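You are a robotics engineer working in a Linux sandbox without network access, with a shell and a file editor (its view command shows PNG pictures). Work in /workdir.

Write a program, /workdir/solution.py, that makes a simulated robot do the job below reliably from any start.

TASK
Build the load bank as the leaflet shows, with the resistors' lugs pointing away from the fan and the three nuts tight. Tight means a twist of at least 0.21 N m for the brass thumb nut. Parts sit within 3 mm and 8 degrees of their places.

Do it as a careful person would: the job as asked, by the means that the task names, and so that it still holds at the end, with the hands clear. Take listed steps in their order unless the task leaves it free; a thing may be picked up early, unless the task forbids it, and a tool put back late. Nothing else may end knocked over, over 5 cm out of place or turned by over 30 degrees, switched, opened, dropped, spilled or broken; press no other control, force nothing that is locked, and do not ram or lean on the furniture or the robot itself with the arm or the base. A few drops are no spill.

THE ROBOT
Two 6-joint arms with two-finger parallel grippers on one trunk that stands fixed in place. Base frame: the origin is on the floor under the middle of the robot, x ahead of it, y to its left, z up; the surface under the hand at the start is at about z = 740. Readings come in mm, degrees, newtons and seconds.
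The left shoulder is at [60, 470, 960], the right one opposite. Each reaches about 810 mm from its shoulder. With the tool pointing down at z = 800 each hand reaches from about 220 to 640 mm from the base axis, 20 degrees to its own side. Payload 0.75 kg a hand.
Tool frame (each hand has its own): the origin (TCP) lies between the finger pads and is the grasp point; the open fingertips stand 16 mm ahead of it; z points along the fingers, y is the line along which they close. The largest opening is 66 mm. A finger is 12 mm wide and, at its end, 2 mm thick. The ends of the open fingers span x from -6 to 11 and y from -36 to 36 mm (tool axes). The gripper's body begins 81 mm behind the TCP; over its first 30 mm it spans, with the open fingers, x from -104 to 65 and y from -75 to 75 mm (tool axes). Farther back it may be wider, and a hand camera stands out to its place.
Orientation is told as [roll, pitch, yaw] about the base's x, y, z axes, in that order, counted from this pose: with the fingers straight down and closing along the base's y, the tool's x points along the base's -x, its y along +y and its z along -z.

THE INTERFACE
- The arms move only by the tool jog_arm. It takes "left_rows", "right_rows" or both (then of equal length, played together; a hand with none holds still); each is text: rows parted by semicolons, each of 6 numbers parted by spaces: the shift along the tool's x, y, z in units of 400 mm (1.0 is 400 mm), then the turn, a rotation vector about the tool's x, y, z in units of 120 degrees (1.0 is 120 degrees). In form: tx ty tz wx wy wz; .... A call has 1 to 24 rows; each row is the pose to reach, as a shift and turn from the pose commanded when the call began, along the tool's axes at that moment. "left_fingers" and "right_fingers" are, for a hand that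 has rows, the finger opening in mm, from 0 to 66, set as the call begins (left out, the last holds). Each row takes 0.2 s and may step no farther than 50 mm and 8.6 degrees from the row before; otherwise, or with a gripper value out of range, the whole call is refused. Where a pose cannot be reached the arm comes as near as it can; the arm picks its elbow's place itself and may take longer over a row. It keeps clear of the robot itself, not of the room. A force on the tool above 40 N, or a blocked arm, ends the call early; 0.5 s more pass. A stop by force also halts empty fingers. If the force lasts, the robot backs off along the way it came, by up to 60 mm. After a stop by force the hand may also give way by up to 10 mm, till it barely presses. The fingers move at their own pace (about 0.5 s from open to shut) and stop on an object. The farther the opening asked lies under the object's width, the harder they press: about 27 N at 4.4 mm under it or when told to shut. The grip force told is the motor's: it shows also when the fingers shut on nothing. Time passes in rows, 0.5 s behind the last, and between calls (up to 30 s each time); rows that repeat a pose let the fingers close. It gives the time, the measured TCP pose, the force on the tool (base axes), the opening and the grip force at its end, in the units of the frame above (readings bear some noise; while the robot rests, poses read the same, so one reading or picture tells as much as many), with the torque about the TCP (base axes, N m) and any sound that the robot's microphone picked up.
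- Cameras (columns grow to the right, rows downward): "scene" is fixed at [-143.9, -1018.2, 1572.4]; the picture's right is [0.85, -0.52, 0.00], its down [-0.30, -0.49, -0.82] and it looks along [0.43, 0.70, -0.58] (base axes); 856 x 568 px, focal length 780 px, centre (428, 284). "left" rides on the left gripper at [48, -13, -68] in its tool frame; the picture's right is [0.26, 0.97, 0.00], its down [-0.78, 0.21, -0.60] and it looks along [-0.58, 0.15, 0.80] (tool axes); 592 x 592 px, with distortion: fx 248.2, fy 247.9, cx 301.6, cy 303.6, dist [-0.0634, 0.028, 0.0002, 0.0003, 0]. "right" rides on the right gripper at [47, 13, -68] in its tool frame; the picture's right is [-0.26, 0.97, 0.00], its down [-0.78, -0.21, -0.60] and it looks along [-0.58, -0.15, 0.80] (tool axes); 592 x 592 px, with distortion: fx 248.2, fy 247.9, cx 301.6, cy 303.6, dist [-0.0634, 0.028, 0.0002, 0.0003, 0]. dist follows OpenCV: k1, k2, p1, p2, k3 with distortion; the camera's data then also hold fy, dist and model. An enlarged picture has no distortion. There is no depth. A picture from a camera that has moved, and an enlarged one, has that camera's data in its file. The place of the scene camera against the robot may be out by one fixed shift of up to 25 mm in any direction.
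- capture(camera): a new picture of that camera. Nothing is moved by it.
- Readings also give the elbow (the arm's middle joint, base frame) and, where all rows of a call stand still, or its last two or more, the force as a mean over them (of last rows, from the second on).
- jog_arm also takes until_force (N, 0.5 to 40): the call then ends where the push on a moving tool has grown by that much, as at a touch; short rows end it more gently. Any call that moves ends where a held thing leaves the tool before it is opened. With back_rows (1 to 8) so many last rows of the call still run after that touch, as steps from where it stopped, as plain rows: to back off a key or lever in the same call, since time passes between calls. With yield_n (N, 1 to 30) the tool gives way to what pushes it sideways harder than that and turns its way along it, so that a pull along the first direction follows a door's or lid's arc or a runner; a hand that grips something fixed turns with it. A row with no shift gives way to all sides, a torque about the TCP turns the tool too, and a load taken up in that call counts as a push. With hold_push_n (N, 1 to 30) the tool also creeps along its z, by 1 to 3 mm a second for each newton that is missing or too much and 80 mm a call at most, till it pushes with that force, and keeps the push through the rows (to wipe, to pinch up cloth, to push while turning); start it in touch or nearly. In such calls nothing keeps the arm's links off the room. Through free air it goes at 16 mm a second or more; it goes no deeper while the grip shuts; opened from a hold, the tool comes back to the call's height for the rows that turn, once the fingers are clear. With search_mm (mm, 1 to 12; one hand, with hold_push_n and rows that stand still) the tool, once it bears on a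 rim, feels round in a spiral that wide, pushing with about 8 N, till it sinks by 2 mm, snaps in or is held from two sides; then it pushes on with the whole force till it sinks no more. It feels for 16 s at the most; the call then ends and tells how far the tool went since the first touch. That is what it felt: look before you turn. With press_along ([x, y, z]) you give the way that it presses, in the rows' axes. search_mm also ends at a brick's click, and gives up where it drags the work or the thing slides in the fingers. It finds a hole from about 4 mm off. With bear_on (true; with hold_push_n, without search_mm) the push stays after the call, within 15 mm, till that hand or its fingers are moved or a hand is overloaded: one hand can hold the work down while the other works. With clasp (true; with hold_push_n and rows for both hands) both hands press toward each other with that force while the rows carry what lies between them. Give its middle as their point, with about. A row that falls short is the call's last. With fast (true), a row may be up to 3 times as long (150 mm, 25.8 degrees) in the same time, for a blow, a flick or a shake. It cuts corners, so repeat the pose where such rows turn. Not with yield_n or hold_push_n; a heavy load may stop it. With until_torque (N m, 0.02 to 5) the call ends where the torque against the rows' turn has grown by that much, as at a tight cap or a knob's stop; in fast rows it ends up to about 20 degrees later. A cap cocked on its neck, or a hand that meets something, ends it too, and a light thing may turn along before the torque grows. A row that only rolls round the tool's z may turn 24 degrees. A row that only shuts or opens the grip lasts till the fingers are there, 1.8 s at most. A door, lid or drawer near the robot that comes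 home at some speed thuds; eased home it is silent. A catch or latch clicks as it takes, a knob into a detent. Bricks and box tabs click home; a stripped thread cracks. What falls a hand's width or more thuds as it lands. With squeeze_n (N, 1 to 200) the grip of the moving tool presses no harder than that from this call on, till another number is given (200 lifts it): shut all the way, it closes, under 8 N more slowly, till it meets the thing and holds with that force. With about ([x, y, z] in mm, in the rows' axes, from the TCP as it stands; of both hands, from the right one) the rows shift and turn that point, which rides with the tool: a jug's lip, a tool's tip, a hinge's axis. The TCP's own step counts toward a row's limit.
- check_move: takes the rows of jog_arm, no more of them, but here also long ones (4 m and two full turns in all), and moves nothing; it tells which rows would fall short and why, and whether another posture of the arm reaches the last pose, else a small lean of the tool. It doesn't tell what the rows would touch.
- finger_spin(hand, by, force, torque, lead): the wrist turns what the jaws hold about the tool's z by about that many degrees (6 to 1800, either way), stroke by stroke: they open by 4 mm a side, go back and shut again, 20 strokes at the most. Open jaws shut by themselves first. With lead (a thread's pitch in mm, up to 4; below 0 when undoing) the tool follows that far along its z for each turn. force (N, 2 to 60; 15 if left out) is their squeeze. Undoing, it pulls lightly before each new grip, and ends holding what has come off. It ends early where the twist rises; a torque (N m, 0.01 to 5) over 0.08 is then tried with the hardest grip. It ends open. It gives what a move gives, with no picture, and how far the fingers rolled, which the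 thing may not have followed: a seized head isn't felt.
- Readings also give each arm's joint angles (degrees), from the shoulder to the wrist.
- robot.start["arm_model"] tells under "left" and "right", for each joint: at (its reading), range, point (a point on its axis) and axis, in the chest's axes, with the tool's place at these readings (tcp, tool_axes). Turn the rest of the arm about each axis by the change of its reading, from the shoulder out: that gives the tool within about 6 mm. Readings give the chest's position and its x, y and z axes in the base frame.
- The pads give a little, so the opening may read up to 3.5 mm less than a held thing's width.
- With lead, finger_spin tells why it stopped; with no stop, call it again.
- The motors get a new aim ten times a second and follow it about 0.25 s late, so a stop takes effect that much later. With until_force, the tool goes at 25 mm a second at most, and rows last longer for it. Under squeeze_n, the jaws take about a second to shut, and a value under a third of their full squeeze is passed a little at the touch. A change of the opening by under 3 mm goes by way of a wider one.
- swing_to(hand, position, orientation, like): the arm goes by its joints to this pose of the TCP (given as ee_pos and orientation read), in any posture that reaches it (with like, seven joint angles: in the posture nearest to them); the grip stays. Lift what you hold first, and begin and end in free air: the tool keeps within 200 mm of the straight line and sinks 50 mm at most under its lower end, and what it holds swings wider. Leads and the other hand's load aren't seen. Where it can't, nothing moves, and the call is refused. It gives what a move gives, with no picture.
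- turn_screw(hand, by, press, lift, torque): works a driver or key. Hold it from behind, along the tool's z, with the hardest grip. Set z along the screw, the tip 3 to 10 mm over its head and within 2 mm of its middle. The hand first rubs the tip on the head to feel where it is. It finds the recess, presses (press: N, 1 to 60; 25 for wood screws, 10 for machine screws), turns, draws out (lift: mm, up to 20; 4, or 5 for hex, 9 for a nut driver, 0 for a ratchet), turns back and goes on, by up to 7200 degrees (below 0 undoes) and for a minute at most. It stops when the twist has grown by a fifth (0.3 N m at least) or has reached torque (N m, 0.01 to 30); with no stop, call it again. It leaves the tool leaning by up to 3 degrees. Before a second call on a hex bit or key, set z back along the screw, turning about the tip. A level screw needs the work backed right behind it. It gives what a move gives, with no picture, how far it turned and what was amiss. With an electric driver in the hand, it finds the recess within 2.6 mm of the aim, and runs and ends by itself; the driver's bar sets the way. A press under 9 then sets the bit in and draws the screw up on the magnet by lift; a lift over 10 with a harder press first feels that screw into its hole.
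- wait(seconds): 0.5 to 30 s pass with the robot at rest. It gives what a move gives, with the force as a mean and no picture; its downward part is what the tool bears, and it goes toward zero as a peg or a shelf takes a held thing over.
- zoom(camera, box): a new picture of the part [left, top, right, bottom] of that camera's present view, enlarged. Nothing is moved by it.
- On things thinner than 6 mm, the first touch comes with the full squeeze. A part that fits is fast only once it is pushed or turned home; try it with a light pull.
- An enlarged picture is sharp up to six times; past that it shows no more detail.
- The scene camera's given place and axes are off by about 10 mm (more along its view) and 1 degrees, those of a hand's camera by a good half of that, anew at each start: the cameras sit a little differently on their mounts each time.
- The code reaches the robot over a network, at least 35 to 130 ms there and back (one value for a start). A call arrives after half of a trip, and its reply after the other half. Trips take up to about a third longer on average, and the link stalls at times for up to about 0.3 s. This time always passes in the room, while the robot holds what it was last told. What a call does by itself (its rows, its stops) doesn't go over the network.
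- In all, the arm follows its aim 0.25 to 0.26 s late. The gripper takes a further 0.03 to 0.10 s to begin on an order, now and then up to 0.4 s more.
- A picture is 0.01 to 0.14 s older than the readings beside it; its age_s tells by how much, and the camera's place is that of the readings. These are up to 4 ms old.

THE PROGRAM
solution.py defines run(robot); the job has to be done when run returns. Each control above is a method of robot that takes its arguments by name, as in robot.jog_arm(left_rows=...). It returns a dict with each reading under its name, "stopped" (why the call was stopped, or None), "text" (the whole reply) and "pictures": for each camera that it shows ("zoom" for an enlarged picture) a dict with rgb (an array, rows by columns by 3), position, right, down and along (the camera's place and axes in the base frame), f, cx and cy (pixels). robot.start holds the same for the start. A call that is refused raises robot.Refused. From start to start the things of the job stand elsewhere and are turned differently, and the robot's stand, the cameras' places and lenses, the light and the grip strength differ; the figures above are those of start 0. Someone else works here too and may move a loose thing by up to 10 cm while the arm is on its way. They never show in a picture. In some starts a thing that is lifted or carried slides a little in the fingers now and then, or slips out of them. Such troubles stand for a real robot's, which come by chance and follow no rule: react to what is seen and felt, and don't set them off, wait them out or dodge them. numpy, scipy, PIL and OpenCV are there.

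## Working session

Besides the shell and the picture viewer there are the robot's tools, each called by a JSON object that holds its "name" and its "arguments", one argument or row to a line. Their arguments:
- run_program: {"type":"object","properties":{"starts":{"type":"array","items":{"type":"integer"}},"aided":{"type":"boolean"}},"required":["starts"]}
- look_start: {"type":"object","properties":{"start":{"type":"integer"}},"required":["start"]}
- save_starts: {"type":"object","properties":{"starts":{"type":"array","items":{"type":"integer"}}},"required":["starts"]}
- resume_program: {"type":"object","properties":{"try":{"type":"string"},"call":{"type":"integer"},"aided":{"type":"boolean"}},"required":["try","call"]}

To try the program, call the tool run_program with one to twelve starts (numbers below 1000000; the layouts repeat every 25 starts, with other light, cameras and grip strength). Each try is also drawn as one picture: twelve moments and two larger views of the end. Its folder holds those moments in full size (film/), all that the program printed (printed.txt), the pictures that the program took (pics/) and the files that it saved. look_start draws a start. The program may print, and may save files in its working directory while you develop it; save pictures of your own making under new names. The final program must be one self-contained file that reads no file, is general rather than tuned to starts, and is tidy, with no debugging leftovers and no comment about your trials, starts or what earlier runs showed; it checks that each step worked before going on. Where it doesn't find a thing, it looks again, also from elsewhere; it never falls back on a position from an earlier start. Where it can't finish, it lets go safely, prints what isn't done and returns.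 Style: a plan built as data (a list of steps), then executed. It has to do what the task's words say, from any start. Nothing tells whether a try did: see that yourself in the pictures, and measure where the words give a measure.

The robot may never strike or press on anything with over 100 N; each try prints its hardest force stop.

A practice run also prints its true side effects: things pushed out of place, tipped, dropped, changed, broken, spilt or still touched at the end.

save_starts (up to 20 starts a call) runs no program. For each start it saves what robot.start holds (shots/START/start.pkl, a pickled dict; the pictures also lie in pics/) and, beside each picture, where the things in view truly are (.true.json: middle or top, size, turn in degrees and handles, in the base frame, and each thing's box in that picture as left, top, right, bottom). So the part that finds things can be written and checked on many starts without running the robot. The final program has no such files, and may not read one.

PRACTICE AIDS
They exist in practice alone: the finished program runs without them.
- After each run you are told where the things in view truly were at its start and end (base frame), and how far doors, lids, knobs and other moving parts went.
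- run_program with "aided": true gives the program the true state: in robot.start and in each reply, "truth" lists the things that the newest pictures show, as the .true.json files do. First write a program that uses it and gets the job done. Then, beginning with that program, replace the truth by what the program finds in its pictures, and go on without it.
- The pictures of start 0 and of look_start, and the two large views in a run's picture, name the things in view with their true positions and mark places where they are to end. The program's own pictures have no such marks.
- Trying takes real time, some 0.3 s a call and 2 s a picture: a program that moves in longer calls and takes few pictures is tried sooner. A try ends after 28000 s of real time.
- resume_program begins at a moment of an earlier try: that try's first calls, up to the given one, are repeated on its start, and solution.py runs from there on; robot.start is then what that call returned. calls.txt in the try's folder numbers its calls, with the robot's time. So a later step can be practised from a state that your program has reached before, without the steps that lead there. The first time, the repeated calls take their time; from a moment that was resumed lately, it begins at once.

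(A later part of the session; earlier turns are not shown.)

```bash
cd /workdir && cat src/70_cell.py src/75_watch.py src/90_job.py dev/logs.py
```

```text
# ======================================================================================
# Getting about.
# ======================================================================================

def aim(arm, point, lean=0.0, yaw=0.0):
    """A tool pose at a point of the robot's frame, leaning away from the arm's shoulder."""
    away = heading(np.asarray(point) - SHOULDER[arm.name])
    return shift(point) @ turn(Z, away) @ turn(Y, -lean) @ turn(Z, yaw) @ DOWN


class Cell:
    """The robot, its two arms and what is known about the things on the bench."""

    def __init__(self, robot):
        self.robot, self.last, self.things = robot, dict(robot.start), []
        self.arms = [Arm(self, name) for name in ("right", "left")]
        self.active, self.failures, self.looks = None, [], 0

    def call(self, control, **arguments):
        reply = getattr(self.robot, control)(**arguments)
        self.last.update(reply)
        return reply

    def note(self, kind, arm, **details):
        pass

    @staticmethod
    def rest_posture(arm):
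        return joint_angles(arm.name, aim(arm, (270, 440 * arm.side, 1070)))

    def wake(self):
        """Calibrates each hand's camera and finds the kit with it."""
        for arm in self.arms:
            arm.swing(self.rest_posture(arm))
        for arm in self.arms:
            s = arm.side
            for point, lean, yaw in (((330, 250 * s, 990), -10, 40 * s), ((380, 330 * s, 1000), -15, 0)):
                arm.sweep(joint_angles(arm.name, aim(arm, point, lean, yaw)))
                if arm.calibrate_camera() > 0.7:
                    break
            for point, lean, yaw in (((400, 130 * s, 1060), -8, -20 * s), ((400, 60 * s, 1040), 0, 30 * s),
                                     ((430, 260 * s, 1080), 0, -50 * s)):
                arm.sweep(joint_angles(arm.name, aim(arm, point, lean, yaw)))
                arm.deviation = Deviation(arm.name, np.eye(4))
                picture = arm.picture()
                frame = find_kit(picture)
                if frame is not None:
                    arm.deviation = Deviation(arm.name, frame)
                    if arm.register(picture, rough=True):
                        arm.register(picture)
                        arm.board = board_colour(picture, plan_grid(BOARD_X, BOARD_Y, 0, 5))
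                        break
            else:
                raise Stuck(f"the {arm.name} hand cannot find the kit")
            self.active = arm
            self.park(arm)

    def lowest(self, arm, T, holding=True):
        """Height of the lowest point of the hand and of what it holds."""
        points = hand_shape(round(arm.width), arm.camera_y).corners
        if holding and arm.held is not None:
            points = np.r_[points, apply(arm.in_hand, arm.held.shape.corners)]
        return apply(T, points)[:, 2].min()

    def raised(self, arm, T, level):
        """Joints at which the hand is over T and clears a level; drawn in if the reach needs it."""
        bend = min(STRETCHED, arm.joints(T)[2] - 0.5)
        T = up(max(0, level - self.lowest(arm, T)), T)
        inward = unit((arm.shoulder - place(T)) * (1, 1, 0))
        qs = arm.joints(shift(np.outer(np.arange(0, 200, 2), inward)) @ T)
        return qs[np.argmax(qs[:, 2] > max(bend, JOINT_LOW[2]))]

    def route(self, arm, q, level):
        """Joint waypoints: up to the level, across, and down to q."""
        ends = arm.pose, arm.deviation.true(links(arm.name, q)[-1])
        ramps = []
        for T, end in zip(ends, (arm.q, q)):
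            low = self.lowest(arm, T)
            heights = np.linspace(low, level, int((level - low) / 25) + 2)[1:] if level > low + 3 else []
            ramps.append([end] + [self.raised(arm, T, z) for z in heights])
        return np.array(ramps[0] + ramps[1][::-1])

    def route_room(self, arm, path, width):
        """The least clearance on a path, leaving out what its ends have to put up with."""
        space, rooms = Space(self.things, [arm.held]), []
        for q, T in zip(path, arm.deviation.true(links(arm.name, path)[-1])):
            room = space.room(arm, T, width, q)
            if arm.held is not None:
                room = min(room, space.around(arm.held.shape, T @ arm.in_hand))
            rooms.append(room)
        gone = np.r_[0, np.cumsum(arm.lengths(path))]
        ends = np.minimum(rooms[0] + 0.1 * gone, rooms[-1] + 0.1 * (gone[-1] - gone))
        return np.min(np.where(np.array(rooms) < ends - 1, rooms, 30))

    def travel(self, arm, q, width=None):
        """Brings an arm to the joint angles, high enough to pass over everything."""
        if self.active not in (None, arm):
            self.park(self.active)
        self.active = arm
        far = arm.lengths(np.array([arm.q, q]))[0] > 90
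        best = -np.inf, None
        for level in (0, 60)[2 * far:] + (112, 165, 205, 250):
            corners = self.route(arm, q, level)
            room = self.route_room(arm, arm.spaced(corners, 16), max(width or 0, arm.width))
            best = max(best, (room, corners), key=lambda option: option[0])
            if room > 14:
                break
        self.note("travel", arm, room=best[0], level=level)
        speed = 26 if arm.held is not None else 36
        arm.follow(arm.spaced(best[1], speed, ease=True), fingers=width)

    def look_at(self, point, distance=350, yaw=0, arms=None):
        """Brings a camera over a point, with the hand turned by about yaw. Gives its arm."""
        yaws, leans, extras = np.mgrid[-90:91:15, -25:46:5, 0:121:40].reshape(3, -1)
        R = turn(Z, yaw + yaws) @ turn(Y, -leans) @ DOWN
        slant = angle_between(R[:, :3, :3] @ CLEAR_VIEW, -Z)
        options = []
        for arm in arms or self.arms:
            tools = shift(point) @ R @ shift(-place(arm.mount) - np.outer(distance + extras, CLEAR_VIEW))
            qs = arm.joints(tools)
            costs = (strain(qs) + np.square(slant / 30) + np.square(yaws / 50) + extras / 80
                     + 0.3 * (arm is not self.active))
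            options += [(cost, arm, T, q) for cost, T, q in zip(costs, tools, qs) if np.isfinite(cost)]
        space = Space(self.things)
        for _, arm, T, q in sorted(options, key=lambda option: option[0]):
            if self.lowest(arm, T) > 110 and space.room(arm, T, OPEN, q) > 18:
                self.travel(arm, q, OPEN)
                return arm
        return None

    def park(self, arm):
        self.travel(arm, self.rest_posture(arm))
        self.active = None


class Stuck(Exception):
    """The job cannot go on."""


# ======================================================================================
# Keeping track of the parts.
# ======================================================================================

# Places to look at and turns of the hand: first those that cover the board, then others.
OVERVIEW = [((-75, y, 0), 0) for y in (340, 170, 0, -170, -340)]
FURTHER = ([((50, y, 0), 0) for y in (-260, -90, 90, 260)] + [((-110, 470, 0), 0), ((-110, -470, 0), 0)]
           + [((x, y, 0), yaw) for yaw in (50, -50) for x in (-130, 30) for y in (-400, -200, 0, 200, 400)])


class Watcher(Cell):
    """Finds the parts, and notices when they are no longer where they were."""

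    @property
    def loose(self):
        return [thing for thing in self.things if thing.step is None]

    def lacking(self, kind=None):
        """Whether fewer parts (of a kind) are known than the kit has."""
        return any(sum(thing.kind is k for thing in self.things) < k.count
                   for k in ([kind] if kind else KINDS.values()))

    def sight(self, arm, thing, reach=14, coloured=False):
        """Fits a resting thing in a close picture; if asked, only where its colour is right."""
        picture = arm.close_up(thing.corners, reach)
        if picture is None:
            return Fit(thing.pose)
        arm.aimed(picture, thing)
        ray = unit(thing.middle - picture.eye)
        guesses = [shift(d * ray) @ thing.pose for d in (0, -3, 3, -7, 7)]
        slack = 2 if abs(thing.pose[2, 2]) > 0.99 else 6
        prior = information(8, 8, 4, slack, slack, 8)
        fit = find_shape(picture, TUBE if thing.shape is RESISTOR else thing.shape, guesses, reach, prior)
        if thing.shape is RESISTOR and fit.quality > 0.4:
            fit.pose = self.with_lugs(thing, picture, fit.pose)
        elif fit.quality > 0.4 and thing.step is None:
            fit = right_way_up(picture, thing.kind, fit, 6)
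        self.note("sight", arm, name=thing.kind.name, quality=fit.quality, fit=fit.pose, guess=thing.pose)
        if thing.shape is BUSH and looks_like(KINDS["nut"], picture, fit.pose, arm.board):
            return Fit(thing.pose)
        return fit if not coloured or looks_like(thing.kind, picture, fit.pose, arm.board, True) else Fit(thing.pose)

    @staticmethod
    def with_lugs(thing, picture, T):
        """A tube's pose with its lugs where the picture, or else an earlier one, has them."""
        turned, plainness = find_lugs(picture, T)
        if plainness > 0.5 or not thing.lugs:
            thing.lugs = plainness > 0.5
            return turned
        return T

    def note_tint(self, arm, thing, picture):
        red, squareness = tube_redness(picture, thing.pose)
        thing.tints.append((red - (arm.board[0] - arm.board[1]), squareness))

    def notice(self, arm, centre, radius):
        """Brings the map up to date within a radius. Gives the spots that it cannot explain."""
        self.looks += 1
        picture = arm.picture()
        arm.register(picture)
        board = board_colour(picture, plan_grid(BOARD_X, BOARD_Y, 0, 4))
        arm.board = arm.board if board is None else board
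        picture.blockers = picture.blockers[:1]
        view = PlanView(picture, arm.board)
        for thing in self.loose:
            presence = view.presence(thing)
            small = thing.kind.name in ("bush", "nut")
            if presence is not None and thing.rise <= 45 and (
                    presence < 0.55 or small and not looks_like(thing.kind, picture, thing.pose, arm.board)):
                self.look_again(arm, thing)
        for thing in self.things:
            view.cover(thing)
        puzzles = []
        while (spot := view.next_spot(centre, radius)) is not None and len(puzzles) < 10:
            close = arm.close_up(np.array([spot, spot + (picture.eye - spot) * 0.1]), 72)
            thing = close and identify(view, arm.aimed(close, Thing(None, None)), spot)
            self.note("spot", arm, spot=spot, name=thing and thing.kind.name, fit=thing and thing.pose)
            if thing is None:
                puzzles.append(spot)
                continue
            if thing.shape is RESISTOR:
                thing.pose = self.with_lugs(thing, close, thing.pose)
            if self.enter(thing):
                view.cover(thing)
        for thing in self.loose:
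            if thing.shape is RESISTOR:
                self.note_tint(arm, thing, arm.aimed(picture, thing))
                if not thing.lugs and norm((thing.middle - centre)[:2]) < radius and picture.shows(thing.middle[None])[0]:
                    fit = self.sight(arm, thing)
                    thing.pose = fit.pose if thing.lugs else thing.pose
        return [spot for spot in puzzles if view.seen[view.index(spot)]]

    def look_again(self, arm, thing):
        """Keeps a doubtful thing in the map only if a close picture shows it."""
        fit = self.sight(arm, thing, coloured=True)
        if fit.quality > thing.kind.plain - 0.05:
            thing.pose = levelled(thing.kind, grounded(thing.shape, fit.pose, place(arm.pose @ arm.mount)))
        else:
            self.things.remove(thing)

    def enter(self, thing):
        """Puts a thing into the map, in place of loose ones that would lie inside it."""
        inside = [other for other in self.things if gap(thing.shape, thing.pose, other.shape, other.pose) < -4]
        if any(other.step or other.shape.radius > 1.5 * thing.shape.radius for other in inside):
            return False
        self.things = [other for other in self.things if other not in inside] + [thing]
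        return True

    def search(self, views, enough, distance=350):
        """Looks at one place after another, and closely at what puzzles it, until enough()."""
        puzzles = []
        for point, yaw in views:
            if enough():
                return
            arm = self.look_at(np.array(point, float), distance, yaw)
            puzzles += self.notice(arm, np.array(point), 330) if arm else []
        visited = []
        for spot in puzzles:
            taken = [thing.middle for thing in self.things] + visited
            if not enough() and len(visited) < 5 and all(norm((spot - p)[:2]) > 35 for p in taken):
                visited.append(spot)
                arm = self.look_at(spot, 280)
                if arm:
                    self.notice(arm, spot, 140)

    def survey(self):
        self.search(OVERVIEW, lambda: not self.lacking() and self.looks >= len(OVERVIEW))
        self.search(FURTHER[:6], lambda: not self.lacking())

    def seek(self, kind, near=None):
        """Looks for the missing parts of a kind: where one was last, then all over."""
        def enough():
            return not self.lacking(kind)

        if near is not None:
            self.search([(np.r_[near[:2], 0] + off, yaw) for off, yaw in (
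                ((0, 0, 0), 0), ((-70, 90, 0), 25), ((-70, -90, 0), -25))], enough, 320)
        self.search(OVERVIEW, enough)
        self.search(FURTHER[:6], enough)
        self.search(FURTHER[6:], enough, 290)

    def lose(self, thing):
        """Takes a thing that is not where it was out of the map, and looks for it anew."""
        self.things.remove(thing)
        self.seek(thing.kind, thing.middle)

    def study_resistors(self):
        """Looks from other sides at each resistor whose colour or lugs have not shown yet."""
        for off in (0, 190), (0, -190), (-150, 0), (70, 0), (60, 110), (60, -110):
            for thing in self.loose:
                known = thing.lugs and max(squareness for _, squareness in thing.tints) > 0.34
                if thing.shape is RESISTOR and thing in self.things and not known:
                    self.search([(np.r_[thing.middle[:2] + off, 0], 0)], lambda: False)


# ======================================================================================
# Working through the steps.
# ======================================================================================

TIME_LIMIT = 3600.0


class Builder(Handler):
    """Does the steps one by one, and deals with what goes wrong on the way."""

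    def __init__(self, robot):
        super().__init__(robot)
        self.tight, self.turners, self.in_reach, self.carry_on = set(), {}, {}, None

    def planner(self, thing, things=None):
        return Planner(self.arms, self.things if things is None else things, thing, self.failures)

    def candidates(self, step):
        """The loose things that suit a step, in groups: first those that need no turning over."""
        fitting = [thing for thing in self.loose if thing.kind is step.kind]
        if step.redness is not None and fitting:
            return [[min(fitting, key=lambda thing: abs(thing.redness - step.redness))]]
        level = [thing for thing in fitting if thing.pose[2, 2] * step.seat[2, 2] > 0.4]
        return [level, [thing for thing in fitting if thing not in level]]

    def choose(self, step):
        """The next carry toward a step: of its own part, or of a thing that is in the way."""
        if self.lacking(step.kind) and (step.redness is not None or not self.candidates(step)[0]):
            self.seek(step.kind)
        if step.redness is not None:
            self.study_resistors()
            if self.lacking(step.kind):
                raise Stuck("a resistor cannot be found")
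        groups = self.candidates(step)
        for thing in self.loose:
            if gap(step.kind.shape, step.seat, thing.shape, thing.pose) < 3 and not any(thing in g for g in groups):
                return self.planner(thing).aside([place(step.seat)]), None
        for group in groups:
            legs = [leg for leg in (self.planner(thing).plan(step.goals()) for thing in group) if leg]
            if legs:
                return min(legs, key=lambda leg: leg.cost - 3 * (leg.thing.rise > 45)), step.goals()
        for thing in (thing for group in groups for thing in group):
            points = thing.middle, place(step.seat)
            near = sorted((min(norm(other.middle - p) for p in points), k) for k, other in enumerate(self.loose))
            for other in (self.loose[k] for distance, k in near if 0 < distance < 170):
                if self.planner(thing, [t for t in self.things if t is not other]).plan(step.goals()):
                    leg = self.planner(other).aside(points)
                    if leg:
                        return leg, None
        return None, None

    def early_leg(self, step):
        """A carry that fetches a part which the growing stack would shut in, or None."""
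        later = STEPS[STEPS.index(step) + 1:]
        for thing in self.loose:
            uses = [s for s in later if s.kind is thing.kind
                    and (s.seat[2, 2] > 0) == (thing.pose[2, 2] > -0.4 or thing.kind.name != "bush")]
            key = tuple((thing.middle / 12).round())
            if not uses or thing.middle[0] < -170 or abs(thing.middle[1]) > 290 or key in self.in_reach:
                continue
            stack = [Thing(s.kind, s.seat) for s in STEPS[:STEPS.index(uses[-1])]]
            self.in_reach[key] = self.planner(thing, stack).aside()
            if self.in_reach[key] is None or self.in_reach[key].cost > 6:
                leg = self.planner(thing).aside([(x, 0, 0) for x in (0, 100)])
                if leg:
                    del self.in_reach[key]
                    return leg
        return None

    def carry(self, leg, goals, step):
        """Looks at the thing from above, takes it, and builds it in or sets it down."""
        arm, thing = leg.arm, leg.thing
        self.note("leg", arm, name=thing.kind.name, lean=(lean_of(thing.pose @ leg.grasp), lean_of(leg.station.pose @ leg.grasp)), seat=leg.station.seat, station=leg.station.pose, cost=leg.cost, pick=thing.pose)
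        known = [(other, other.pose) for other in self.things]
        if self.look_at(thing.middle, 240, heading((thing.pose @ leg.grasp)[:3, 1]) - 90, [arm]):
            self.notice(arm, thing.middle, 150)
        if thing not in self.things:
            return self.seek(thing.kind, thing.middle)
        if len(known) != len(self.things) or any(other.pose is not pose for other, pose in known):
            leg = self.planner(thing).plan(goals) if goals else self.planner(thing).solve([leg.station])
        origin = thing.pose
        if leg is None or not self.take(leg):
            return None
        self.carry_on = leg, origin
        if not leg.station.seat:
            self.set_down(leg.arm, leg.station)
        elif any(thing in group for group in self.candidates(step)) and self.put_in(leg, step):
            if not self.inspect(step, thing, leg.arm) and thing not in self.things:
                self.seek(thing.kind, thing.middle)
        else:
            self.put_away(leg, origin)

    def recover(self, step, trouble):
        """Gets the hand clear after a bump or a slip, and looks what has become of things."""
        arm = self.active
        print(f"{step.title}: {str(trouble)[:70]}; looking again")
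        thing, where = arm.held, apply(arm.pose, GRIP)
        if isinstance(trouble, Slipped):
            arm.held = None
            self.things.remove(thing)
        elif thing is None and 8 < arm.width and arm.read("gripper_force") > 5:
            arm.fingers(arm.width + 11)
        if arm.held is not None:
            thing.pose = arm.pose @ arm.in_hand
            arm.line(up(min(thing.rise, 30 if thing.rise <= 45 else 150), arm.pose), 6)
            self.failures.append(self.carry_on[0].station.pose @ self.carry_on[0].grasp)
            return self.put_away(*self.carry_on)
        arm.follow(arm.spaced(np.array([arm.q, self.raised(arm, arm.pose, self.lowest(arm, arm.pose) + 30)]), 8))
        if thing is not None and thing.kind is step.kind and norm((where - place(step.seat))[:2]) < 100:
            thing.pose = up(8 * step.tighten, step.seat)
            self.things.append(thing)
            self.inspect(step, thing)
        if thing is not None:
            self.seek(thing.kind, where)

    def built(self, step):
        return next((thing for thing in self.things if thing.step is step), None)

    def advance(self, step):
        """Does the next thing toward a step."""
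        if nut := self.built(step):
            self.turners[nut] = self.turners.get(nut) or nut_turner(self, nut)
            if self.turners[nut].screw():
                self.tight.add(step.title)
            return
        for thing in self.loose:
            if thing.kind is step.kind and step.is_met_by(thing.pose) and self.inspect(step, thing):
                return
        leg, goals = self.early_leg(step), None
        if leg is None:
            leg, goals = self.choose(step)
        if leg is None:
            raise Stuck(f"no {step.kind.name} can be found and brought to its place")
        self.carry(leg, goals, step)

    def is_done(self, step):
        return self.built(step) is not None and (not step.tighten or step.title in self.tight)

    def do(self, step):
        self.note("step", self.arms[0], title=step.title)
        self.tight.discard(step.title)
        trouble = None
        for _ in range(16):
            if self.last["clock"] > TIME_LIMIT:
                raise Stuck("it has taken too long")
            try:
                if trouble is not None:
                    self.recover(step, trouble)
                    trouble = None
                if self.is_done(step):
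                    return
                self.advance(step)
            except Stopped as new:
                trouble = new
        if not self.is_done(step):
            raise Stuck("it did not work out in many tries")

    def finish(self):
        """Leaves the hands empty and clear."""
        for _ in range(4):
            try:
                arm = self.active
                if arm is not None and arm.held is not None:
                    self.put_away(*self.carry_on)
                if arm is not None:
                    self.park(arm)
                return
            except Slipped:
                self.active.held = None
            except Stopped:
                continue


def run(robot):
    builder = Builder(robot)
    try:
        builder.wake()
        builder.survey()
        for step in PLAN:
            builder.do(step)
    except (Stuck, Stopped, robot.Refused) as reason:
        print(f"Giving up: {reason}")
    builder.finish()
    left = [step.title for step in STEPS if not builder.is_done(step)]
    print("Not done: " + "; ".join(left) if left else "The load bank is built and its nuts are tight.")

import pickle,time,traceback,base64
np.set_printoptions(precision=2,suppress=True,linewidth=200)
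TIME_LIMIT=2700
LOG=[]; TAG=['']; CALLS=[0]; _call=Cell.call
def _note(s,kind,arm,**k):
    d=arm.deviation
    if kind=='step':
        again=any(e['kind']=='step' and e['title']==k['title'] for e in LOG); TAG[0]=k['title']; save_state(s,'%02d'%([x.title for x in STEPS].index(k['title'])+3*again),k['title'])
    if kind=='picture': k['data']=dict(k['data'],rgb=None,jpg=cv2.imencode('.jpg',np.asarray(k['data']['rgb'],np.uint8),[1,88,cv2.IMWRITE_JPEG_SAMPLING_FACTOR,cv2.IMWRITE_JPEG_SAMPLING_FACTOR_444])[1].tobytes())
    if kind=='leg': k['things']=[(t.kind.name,t.pose,t.step is not None) for t in s.things]
    LOG.append(dict(kind=kind,tag=TAG[0],h=arm.name,t=s.last['clock'],call=CALLS[0],reading=arm.reading,command=arm.command,mount=arm.mount,w=arm.width,F=arm.read('force'),M=arm.read('wrist_torque'),pose=arm.pose,frame=d.frame,truth=s.last.get('truth') if kind=='picture' else None,**k))
Cell.note=_note
def _counted(s,control,**k):
    CALLS[0]+=1; r=_call(s,control,**k); t=r.get('text','')
    if r.get('stopped') or 'sound' in t or 'heard' in t: LOG.append(dict(kind='event',tag=TAG[0],h='-',t=r['clock'],call=CALLS[0],what=str(r.get('stopped'))[:160]+'|'+' '.join(l for l in t.split('\n') if 'sound' in l or 'heard' in l)[:90]))
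    return r
Cell.call=_counted
def save_state(c,name,title):
    st=dict(call=CALLS[0],active=c.active and c.active.name,title=title,tight=c.tight,failures=c.failures,looks=c.looks,in_reach=list(c.in_reach),
      things=[(t.kind.name,t.pose,None if t.step is None else STEPS.index(t.step),t.lugs,t.tints) for t in c.things],
      arms={a.name:dict(dev=dict(a.deviation.__dict__),mount=a.mount,command=a.command,way=a.way,board=a.board,lens={k:v for k,v in c.robot.start['pictures'][a.name].items() if k!='rgb'}) for a in c.arms})
    pickle.dump(st,open('state_%s.pkl'%name,'wb'))
def restore(robot,st):
    CALLS[0]=st['call']
    robot.start['pictures']={h:dict(a['lens'],rgb=np.zeros((592,592,3),np.uint8)) for h,a in st['arms'].items()}
    c=Builder(robot); c.tight,c.failures,c.looks=st['tight'],st['failures'],st['looks']; c.in_reach=dict.fromkeys(st['in_reach'])
    for k,p,s,lugs,tints in st['things']: t=Thing(KINDS[k],p); t.step=None if s is None else STEPS[s]; t.lugs,t.tints=lugs,tints; c.things.append(t)
    for a in c.arms:
        d=st['arms'][a.name]; a.deviation.__dict__.update(d['dev']); a.mount,a.command,a.way,a.board=d['mount'],d['command'],d['way'],d['board']
        if st['active']==a.name: c.active=a
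    return c
_run=run
def run(robot):
    try:
        if 'STATE' in globals():
            st=pickle.loads(base64.b64decode(STATE)); c=restore(robot,st); k=[x.title for x in STEPS].index(st['title'])
            try:
                for step in PLAN[k:k+globals().get('COUNT',99)]: c.do(step)
            except Stuck as e: print('stuck',e)
            c.finish()
        else: _run(robot)
    except Exception: print(traceback.format_exc()[-700:])
    finally:
        pickle.dump(LOG,open('log.pkl','wb'))
        print('steps',[int(e['t']) for e in LOG if e['kind']=='step'],'legs',sum(e['kind']=='leg' for e in LOG),'events',[(int(e['t']),e['what'][:14]+e['what'][e['what'].index('|'):][:22]) for e in LOG if e['kind']=='event'][:8],'nuts',[round(float(e['best']),2) for e in LOG if e['kind']=='nut done'])
```

```bash
cd /workdir && cat src/80_hands.py src/85_nuts.py
```

```text
# ======================================================================================
# Taking parts and putting them in.
# ======================================================================================

class Handler(Watcher):
    """The moves of one carry."""

    def check_hold(self, arm, also=np.zeros((0, 3))):
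        """Measures how the held thing lies in the fingers, in a picture that also holds some
        points. Gives the picture, or None if the thing cannot be made out."""
        thing, tool = arm.held, arm.pose
        pose, pinch = tool @ arm.in_hand, apply(tool, GRIP)
        picture = arm.aimed(arm.close_up(np.r_[apply(pose, thing.shape.corners), also], 9), thing)
        M = both(tool).T @ carried(pinch - place(pose))
        prior = M.T @ information(3, 0.4, 3, 1.5, 8, 3) @ M
        fit = Fit(pose)
        for good, reach, angles in (1, 8, [0]), (0.88, 8, (-4, 4, -9, 9, -16, 16)), (0.55, 15, range(-48, 49, 6)):
            if fit.quality < good:
                guesses = about(pinch, turn(tool[:3, 1], np.array(angles, float))) @ pose
                other = find_shape(picture, thing.shape, guesses, reach, prior, tool[:3, [0, 2]].T, tries=5)
                fit = max(fit, other, key=lambda f: f.quality)
        self.note("hold", arm, name=thing.kind.name, quality=fit.quality, fit=fit.pose, guess=pose)
        if fit.quality < 0.4:
            return None
        thing.pose = self.with_lugs(thing, picture, fit.pose) if thing.shape is RESISTOR else fit.pose
        arm.in_hand = inv(tool) @ thing.pose
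        return picture

    def take(self, leg):
        """Picks the thing up. Tells whether it is in the hand."""
        arm, thing = leg.arm, leg.thing
        planned = thing.pose @ leg.grasp
        clear = max(45, thing.corners[:, 2].max() + 12 - apply(planned, GRIP)[2], thing.rise)
        self.travel(arm, self.raised(arm, planned, self.lowest(arm, planned) + clear), leg.opening)
        arm.register(arm.picture())
        fit = self.sight(arm, thing)
        if fit.quality < 0.45:
            self.failures.append(planned)
            return self.lose(thing)
        thing.pose = fit.pose
        goal = thing.pose @ leg.grasp
        change = difference(goal, planned)
        if norm(change[:2]) > 9 or norm(change[3:]) > 12:
            return False
        self.failures.append(planned)
        above = max(22, min(clear, thing.corners[:, 2].max() + 8 - apply(goal, GRIP)[2]))
        arm.line(up(above, goal))
        arm.settle(up(above, goal), (1.3, 1.3, 4, 2, 2, 2), tries=4)
        arm.line(up(1, goal), 6)
        arm.settle(goal, (1, 1, 0.8, 1.5, 1.5, 1.5), tries=5)
        self.note("at grasp", arm, goal=goal)
        in_hand = inv(arm.pose) @ thing.pose
        arm.fingers(0, rows=3)
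        self.note("shut", arm, force=arm.read("gripper_force"))
        if not leg.width - 5 < arm.width < leg.width + 3:
            arm.fingers(leg.opening)
            arm.line(up(above, goal))
            return self.lose(thing)
        self.failures.pop()
        arm.in_hand = shift(0, -apply(in_hand, apply(leg.grasp, GRIP))[1], 0) @ in_hand
        arm.held, arm.held_width, rise = thing, arm.width, thing.rise
        arm.line(up(rise, goal), 10 if rise <= 45 else 6)
        picture = self.check_hold(arm)
        if picture and thing.shape is RESISTOR:
            self.note_tint(arm, thing, picture)
        elif picture and (pose := right_way_up(picture, thing.kind, Fit(thing.pose), 8).pose) is not thing.pose:
            arm.in_hand = inv(arm.pose) @ pose
            self.note("wrong way up", arm)
            self.descend(arm, goal)
            self.release(arm, 45)
            return False
        return True

    def descend(self, arm, tool, step=6.0):
        """Lowers the tool to a pose. Gives by how much it stays above it."""
        arm.line(tool, step)
        self.note("descend", arm, goal=tool)
        return place(arm.pose)[2] - place(tool)[2]

    def release(self, arm, rise):
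        tool, width = arm.pose, arm.held_width
        arm.held.pose, arm.held = tool @ arm.in_hand, None
        arm.fingers(width + 10.5, rows=3)
        self.note("released", arm)
        arm.line(up(rise, tool))

    def set_down(self, arm, station):
        """Leaves the held thing at a station on the board."""
        thing = arm.held
        self.travel(arm, arm.joints(up(30, station.pose @ inv(arm.in_hand))))
        arm.register(arm.picture())
        self.check_hold(arm)
        goal = station.pose @ inv(arm.in_hand)
        goal = up(max(0, 0.5 - self.lowest(arm, goal, holding=False)), goal)
        arm.line(up(8, goal))
        arm.settle(up(8, goal), (3, 3, 3, 1, 1, 3), tries=3)
        for depth in (-1.5, -5, -9):
            if self.descend(arm, up(depth, goal), 3) > 1.5:
                break
        self.release(arm, station.rise)
        thing.pose = levelled(thing.kind, up(-thing.corners[:, 2].min(), thing.pose))

    def put_away(self, leg, origin):
        """Sets down what the hand holds in an open place, or else where it came from."""
        station = Planner(self.arms, self.things, leg.thing).drop_off(leg)
        self.set_down(leg.arm, station or Station(origin))

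    def can_bring(self, arm, poses, room=0.5):
        """Whether the held thing, as it now lies in the fingers, can be brought to the poses."""
        tools, space = np.array(poses) @ inv(arm.in_hand), Space(self.things, [arm.held])
        qs = arm.joints(tools)
        return (np.all((qs > JOINT_LOW - 3) & (qs < JOINT_HIGH + 3))
                and min(space.room(arm, T, arm.width, q) for T, q in zip(tools, qs)) > room)

    def viewpoint(self, arm, step, entry):
        """A pose for the held part, nearly over its place, from which the rods show past it."""
        rods = [y for y in ROD_Y if step.kind.shape.hulls[0].distance(apply(inv(entry), (ROD_X, y, ROD_TOP))) < 2]
        marks = np.array([(ROD_X, y, ROD_TOP - z) for y in rods for z in (0, 5, 10)])
        options, lens = [], arm.lens
        for off in [(0, 0, 16)] + [p for r in (12, 24, 36) for z in (16, 28) for p in ring_points(r, z, 8)] * len(rods[:1]):
            pose = shift(off) @ entry
            tool = pose @ inv(arm.in_hand)
            lens.pose, lens.blockers = tool @ arm.mount, [(fingers(arm.width), tool, 2.5), (arm.held.shape, pose, 3.5)]
            hidden = 1 - lens.shows(marks, 30).mean() if rods else 0
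            options.append((60 * hidden + norm(off), pose))
        options.sort(key=lambda option: option[0])
        return next((pose for _, pose in options[:12] if self.can_bring(arm, [pose], 6)), up(16, entry))

    def lead_in(self, arm, step, entry, rest):
        """Brings the held part over its rod or pocket and a short way in. Tells whether it is."""
        def sunk():
            return step.entry - apply(arm.pose @ arm.in_hand, step.mouth)[2]

        guide = np.array([np.r_[place(entry)[:2], step.entry - 30]])
        depth = min(8.0, place(entry)[2] - place(rest)[2] + 1.5)
        slack = 0.45, 0.45, 2.5, 1.2, 1.2, min(1.2, 40 / step.kind.shape.radius)
        for dx, dy in (0, 0), (0, 0), (1.4, 0), (-1.4, 0), (0, 1.4), (0, -1.4):
            if not self.can_bring(arm, [up(5, entry), rest], -2):
                return False
            self.travel(arm, arm.joints(self.viewpoint(arm, step, entry) @ inv(arm.in_hand)))
            arm.register(arm.picture(), BASE)
            picture = self.check_hold(arm, guide)
            if picture is None or not self.can_bring(arm, [up(5, entry), rest]):
                return False
            arm.register(picture, BASE)
            goal = shift(dx, dy, 5) @ entry @ inv(arm.in_hand)
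            if norm((place(goal) - place(arm.pose))[:2]) > 7:
                arm.line(up(10, goal), 6)
            arm.line(up(3, goal), 5)
            left = arm.settle(goal, slack, apply(arm.in_hand, step.mouth), tries=14)
            self.note("lined up", arm, left=left, goal=goal)
            before = arm.in_hand
            self.check_hold(arm, guide)
            if left > 3.5 or norm(apply(arm.in_hand, step.mouth) - apply(before, step.mouth)) > 1.2:
                continue
            arm.plunge(depth - sunk())
            for radius in 1.2, 2.2:
                if sunk() < 0.6 * depth:
                    self.note("blocked", arm, sunk=sunk())
                    arm.stir(radius)
                    self.note("stirred", arm, sunk=sunk())
            if step.tighten:
                self.catch_thread(arm, step)
            self.check_hold(arm, guide)
            beside, above, turned = step.miss(arm.held.pose)
            self.note("led in", arm, beside=beside, depth=sunk(), turned=turned)
            if beside < 4 and sunk() > 0.55 * depth:
                return True
            arm.line(up(18, arm.pose), 6)
        return False

    def catch_thread(self, arm, step):
        """Turns a nut a little while it bears on its rod."""
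        for angles in np.linspace(-6, -48, 8), np.linspace(6, 48, 8):
            path = arm.joints(up(-1.5, about(place(step.seat), turn(Z, angles)) @ arm.pose))
            space = Space(self.things, [arm.held])
            if np.isfinite(strain(path)).all() and space.room(
                    arm, arm.deviation.true(links(arm.name, path[-1])[-1]), arm.width, path[-1]) > 3:
                return arm.follow(path)

    def lower(self, arm, step, rest):
        """Takes a part that its rod or pocket leads down to where it is to be let go."""
        for _ in range(3):
            goal = rest @ inv(arm.in_hand)
            left = place(arm.pose)[2] - place(goal)[2]
            heights = [*np.linspace(left, 11, int(left / 40) + 2)[1:]] * bool(left > 20) + [-1.5]
            for height in heights:
                if self.descend(arm, up(height, goal), 6 if height > 0 else 3) > 7:
                    break
                if height == 11:
                    arm.settle(up(height, goal), (0.9, 0.9, 3, 1.2, 1.2, 1.5), apply(arm.in_hand, step.mouth), 4)
            self.check_hold(arm)
            if place(arm.held.pose)[2] < place(rest)[2] + 2.5:
                return
            goal = up(place(arm.held.pose)[2] - place(rest)[2] + 2.5, rest) @ inv(arm.in_hand)
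            arm.settle(goal, (0.5, 0.5, 1.5, 1, 1, 1.2), apply(arm.in_hand, step.mouth), tries=6)

    def put_in(self, leg, step):
        """Builds the held part in and lets it go. Tells whether it came so far."""
        arm, rest = leg.arm, leg.station.pose
        seat = up(step.seat[2, 3] - rest[2, 3], rest)
        if not self.lead_in(arm, step, up(step.entry - step.floor, seat), rest):
            self.failures.append(rest @ leg.grasp)
            return False
        if not step.tighten:
            self.lower(arm, step, rest)
        self.release(arm, leg.station.rise)
        leg.thing.pose = rest if step.tighten else seat
        return True

    def inspect(self, step, thing, arm=None):
        """Looks for a part at its seat, from where an arm is and then from elsewhere. Marks it
        as built in if it is; else notes where it is, or takes it out of the map."""
        expected, seen, likely, thing.lugs = thing.pose, None, False, False
        for yaw in (None, 0, 45, -45)[arm is None:]:
            if yaw is not None:
                arm = self.look_at(thing.middle, 215, yaw)
                if arm is None:
                    continue
            arm.register(arm.picture(), BASE)
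            fit = self.sight(arm, thing, 9)
            self.note("inspect", arm, quality=fit.quality, count=fit.count, miss=step.miss(fit.pose))
            if fit.quality < thing.kind.plain - 0.1 or fit.count < 25:
                continue
            if thing.shape is RESISTOR and not thing.lugs:
                likely |= step.is_met_by(shift(place(fit.pose) - place(expected)) @ expected)
            elif step.is_met_by(fit.pose):
                seen, likely = None, True
                break
            elif seen is None:
                seen = fit.pose
            else:
                break
        if seen is not None:
            thing.pose = seen
        elif likely:
            thing.pose, thing.step = expected, step
        else:
            self.things.remove(thing)
        return thing.step is step


# ======================================================================================
# Turning the nuts.
# ======================================================================================

TIGHT, AMPLE = 0.21, 0.30  # N m: what the job asks for, and where the hand stops turning


class NutTurner:
    """Runs a nut down its rod and pulls it tight, stroke by stroke. A stroke takes the hand
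    from the angle -span to +span, clockwise. The twist is read at the wrist's last joint."""

    OPENING = 39.0

    def __init__(self, cell, arm, thing, lean, span):
        self.cell, self.arm, self.thing, self.lean, self.span = cell, arm, thing, lean, span
        self.away = heading(thing.middle - arm.shoulder)
        self.free = []  # twists that were read while the nut ran freely
        self.gaps = []  # how far it stood over the tie bar at each stroke

    @property
    def gap(self):
        return place(self.thing.pose)[2] - self.thing.step.floor

    @property
    def rim(self):
        return place(self.thing.pose) + (HUB + NUT_HEIGHT) / 2 * Z

    def measure(self, reach=7):
        """Finds the nut against the hand."""
        fit = self.cell.sight(self.arm, self.thing, reach)
        if fit.quality < 0.4:
            fit = self.cell.sight(self.arm, self.thing, 18)
        if fit.quality < 0.4:
            raise Stopped("the nut cannot be made out")
        self.thing.pose = shift(apply(fit.pose, (0, 0, NUT_HEIGHT)) - NUT_HEIGHT * Z)

    def approach(self):
        """Brings the open fingers down round the nut."""
        arm = self.arm
        self.thing.pose = up(np.clip(self.gap, 0, 8), self.thing.step.seat)
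        self.cell.travel(arm, arm.joints(up(34, self.tool(-self.span))), self.OPENING + 5)
        arm.register(arm.picture(), BASE)
        self.measure()
        above = up(15, self.tool(-self.span))
        arm.line(above)
        arm.settle(above, (2, 2, 3, 1.5, 1.5, 5), tries=4)
        arm.line(up(2, self.tool(-self.span)), 5)

    def grip(self, angle):
        """Centres the hand on the nut and shuts it."""
        arm = self.arm
        for _ in range(3):
            self.measure()
            before = arm.pose
            left = arm.settle(self.tool(angle), self.SLACK, self.PIVOT, tries=8)
            if left < 1.5 and norm(place(arm.pose) - place(before)) < 6:
                break
        if left > 2.5:
            raise Stopped("the hand cannot be centred on the nut")
        if arm.way[:5].any():
            arm.trim()
        arm.fingers(0)
        self.cell.note("nut grip", arm, gap=self.gap, left=left, force=arm.read("gripper_force"), lean=self.lean)
        if not 24 < arm.width < 31:
            raise Stopped("the fingers did not shut on the nut")

    def stroke(self, press):
        """Turns the nut by one stroke, and goes back open. Gives the greatest twist it bore."""
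        arm, angle, twists = self.arm, -self.span, [0.0]
        self.grip(angle)
        width = arm.width
        while angle < self.span and arm.width > width - 2.6 and not self.enough(twists):
            goal = min(angle + self.pace(twists), self.span)
            self.wind(angle, goal, press)
            angle, press = goal, 0
            twists.append((arm.twist - np.median(self.free + [self.FRICTION] * 2)) / np.cos(np.radians(self.lean)))
            if self.runs_free(twists[-1]):
                self.free.append(arm.twist)
        self.cell.note("stroke", arm, twists=np.array(twists), off=difference(arm.pose, self.tool(angle))[:3])
        arm.fingers(self.OPENING)
        if place(arm.pose)[2] < place(self.tool(angle))[2] - 2.5:
            arm.settle(self.tool(angle), (2, 2, 2, 3, 3, 9), tries=3)
        self.wind(angle, -self.span)
        return max(twists)

    def back_off(self):
        """Undoes a nut that snags before it is down."""
        self.wind(-self.span, self.span)
        self.grip(self.span)
        self.wind(self.span, -self.span)
        self.arm.fingers(self.OPENING)

    def descent(self, angle):
        """How far the nut has come down in the last strokes, which add up to over an angle."""
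        n = int(angle / 2 / self.span) + 1
        if len(self.gaps) < n + 2:
            return np.inf
        return np.mean(self.gaps[-n - 2:-n]) - np.mean(self.gaps[-2:])

    def screw(self):
        """Tells whether the nut ends seated and tight."""
        self.approach()
        pulls, snags = [], 0
        for _ in range(int(2160 / self.span) + 8):
            if snags > 2 or self.is_tight(pulls):
                break
            twist = self.stroke(press=3 * (self.gap > 2 and self.descent(600) < 0.7))
            self.gaps.append(self.gap)
            if self.gap > 2.8 and twist > self.SNAG:
                self.back_off()
                snags += 1
            elif self.gap < 2.8 and twist > self.FIRM:
                pulls.append(twist)
        self.arm.fingers(self.OPENING + 5)
        self.arm.line(up(24, self.arm.pose))
        self.cell.note("nut done", self.arm, best=max(pulls, default=0), gap=self.gap)
        return self.is_tight(pulls)


class Roller(NutTurner):
    """For a nut that the hand can stand over: only the wrist's last joint turns."""

    SLACK, PIVOT = (0.8, 0.8, 1.8, 1.5, 1.5, 6), GRIP[2] * Z
    FRICTION, FIRM, SNAG = 0.08, 0.18, 0.25

    def tool(self, angle):
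        return (shift(self.rim) @ turn(Z, self.away) @ turn(Y, -self.lean) @ DOWN
                @ turn(Z, angle) @ shift(0, 0, 3.5 - GRIP[2]))

    def wind(self, start, end, press=0):
        if press:
            self.arm.plunge(press)
        self.arm.roll(end - start)

    def pace(self, twists):
        return 7 if max(twists[-3:]) > 0.09 or len(twists) < 3 and self.gap < 1.7 else 22 if self.gap < 2.3 else 81

    def runs_free(self, twist):
        return twist < 0.07

    def enough(self, twists):
        """Whether the twist is ample, or the fingers have ridden over the knurl."""
        rides = max(twists) > TIGHT - 0.04 and twists[-1] < max(twists) - 0.11
        return rides or np.mean(twists[-2:]) > AMPLE or twists[-1] > AMPLE + 0.05

    def is_tight(self, pulls):
        return max(pulls, default=0) > (AMPLE - 0.03 if len(pulls) < 3 else TIGHT + 0.02)


class Swinger(NutTurner):
    """For a far nut: the hand leans back, and the whole arm swings it round the rod. The twist
    is read less well so; the nut is turned on until it has come down no farther for a whole
    turn, with the fingers riding over its knurl, which takes more than the twist asked for."""

    SLACK, PIVOT = (1.3, 1.3, 1.8, 1.5, 1.5, 3), GRIP
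    FRICTION, FIRM, SNAG = 0.0, 0.08, 0.38

    def tool(self, angle):
        return shift(self.rim) @ turn(Z, self.away - angle) @ turn(Y, -self.lean) @ DOWN @ shift(2 * Z - GRIP)

    def wind(self, start, end, press=0):
        n = int(abs(end - start) / 7) + 1
        angles = start + (end - start) * (eased(n) if n > 3 else np.arange(1, n + 1) / n)
        self.arm.follow(self.arm.joints(up(-press, self.tool(angles))))

    def pace(self, twists):
        return 2 * self.span if self.gap > 0.9 and self.descent(360) > 0.6 else self.span / 3

    def runs_free(self, twist):
        return self.gap > 1.5

    def enough(self, twists):
        return max(twists) > 2 * AMPLE

    def is_tight(self, pulls):
        return len(pulls) >= 2 and self.gap < 2.2 and self.descent(400) < 0.45


def nut_turner(cell, thing):
    """The better way, arm and posture in which to turn a nut."""
    options = []
    for arm in cell.arms:
        turners = [(np.square(lean / 11), Roller(cell, arm, thing, lean, 161.0)) for lean in range(6)]
        turners += [(0.15 + 30 / span + np.square((lean - 36) / 15), Swinger(cell, arm, thing, lean, span))
                    for lean in (33, 38, 43) for span in (40.0, 45.0, 50.0, 55.0, 60.0)]
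        for cost, turner in turners:
            ends = (0.0,) if isinstance(turner, Roller) else (-turner.span, 0.0, turner.span)
            cost += strain(arm.joints(turner.tool(np.array(ends)))).max() + 0.2 * (arm is not cell.active)
            options.append((cost, turner))
    return min(options, key=lambda option: option[0])[1]
```

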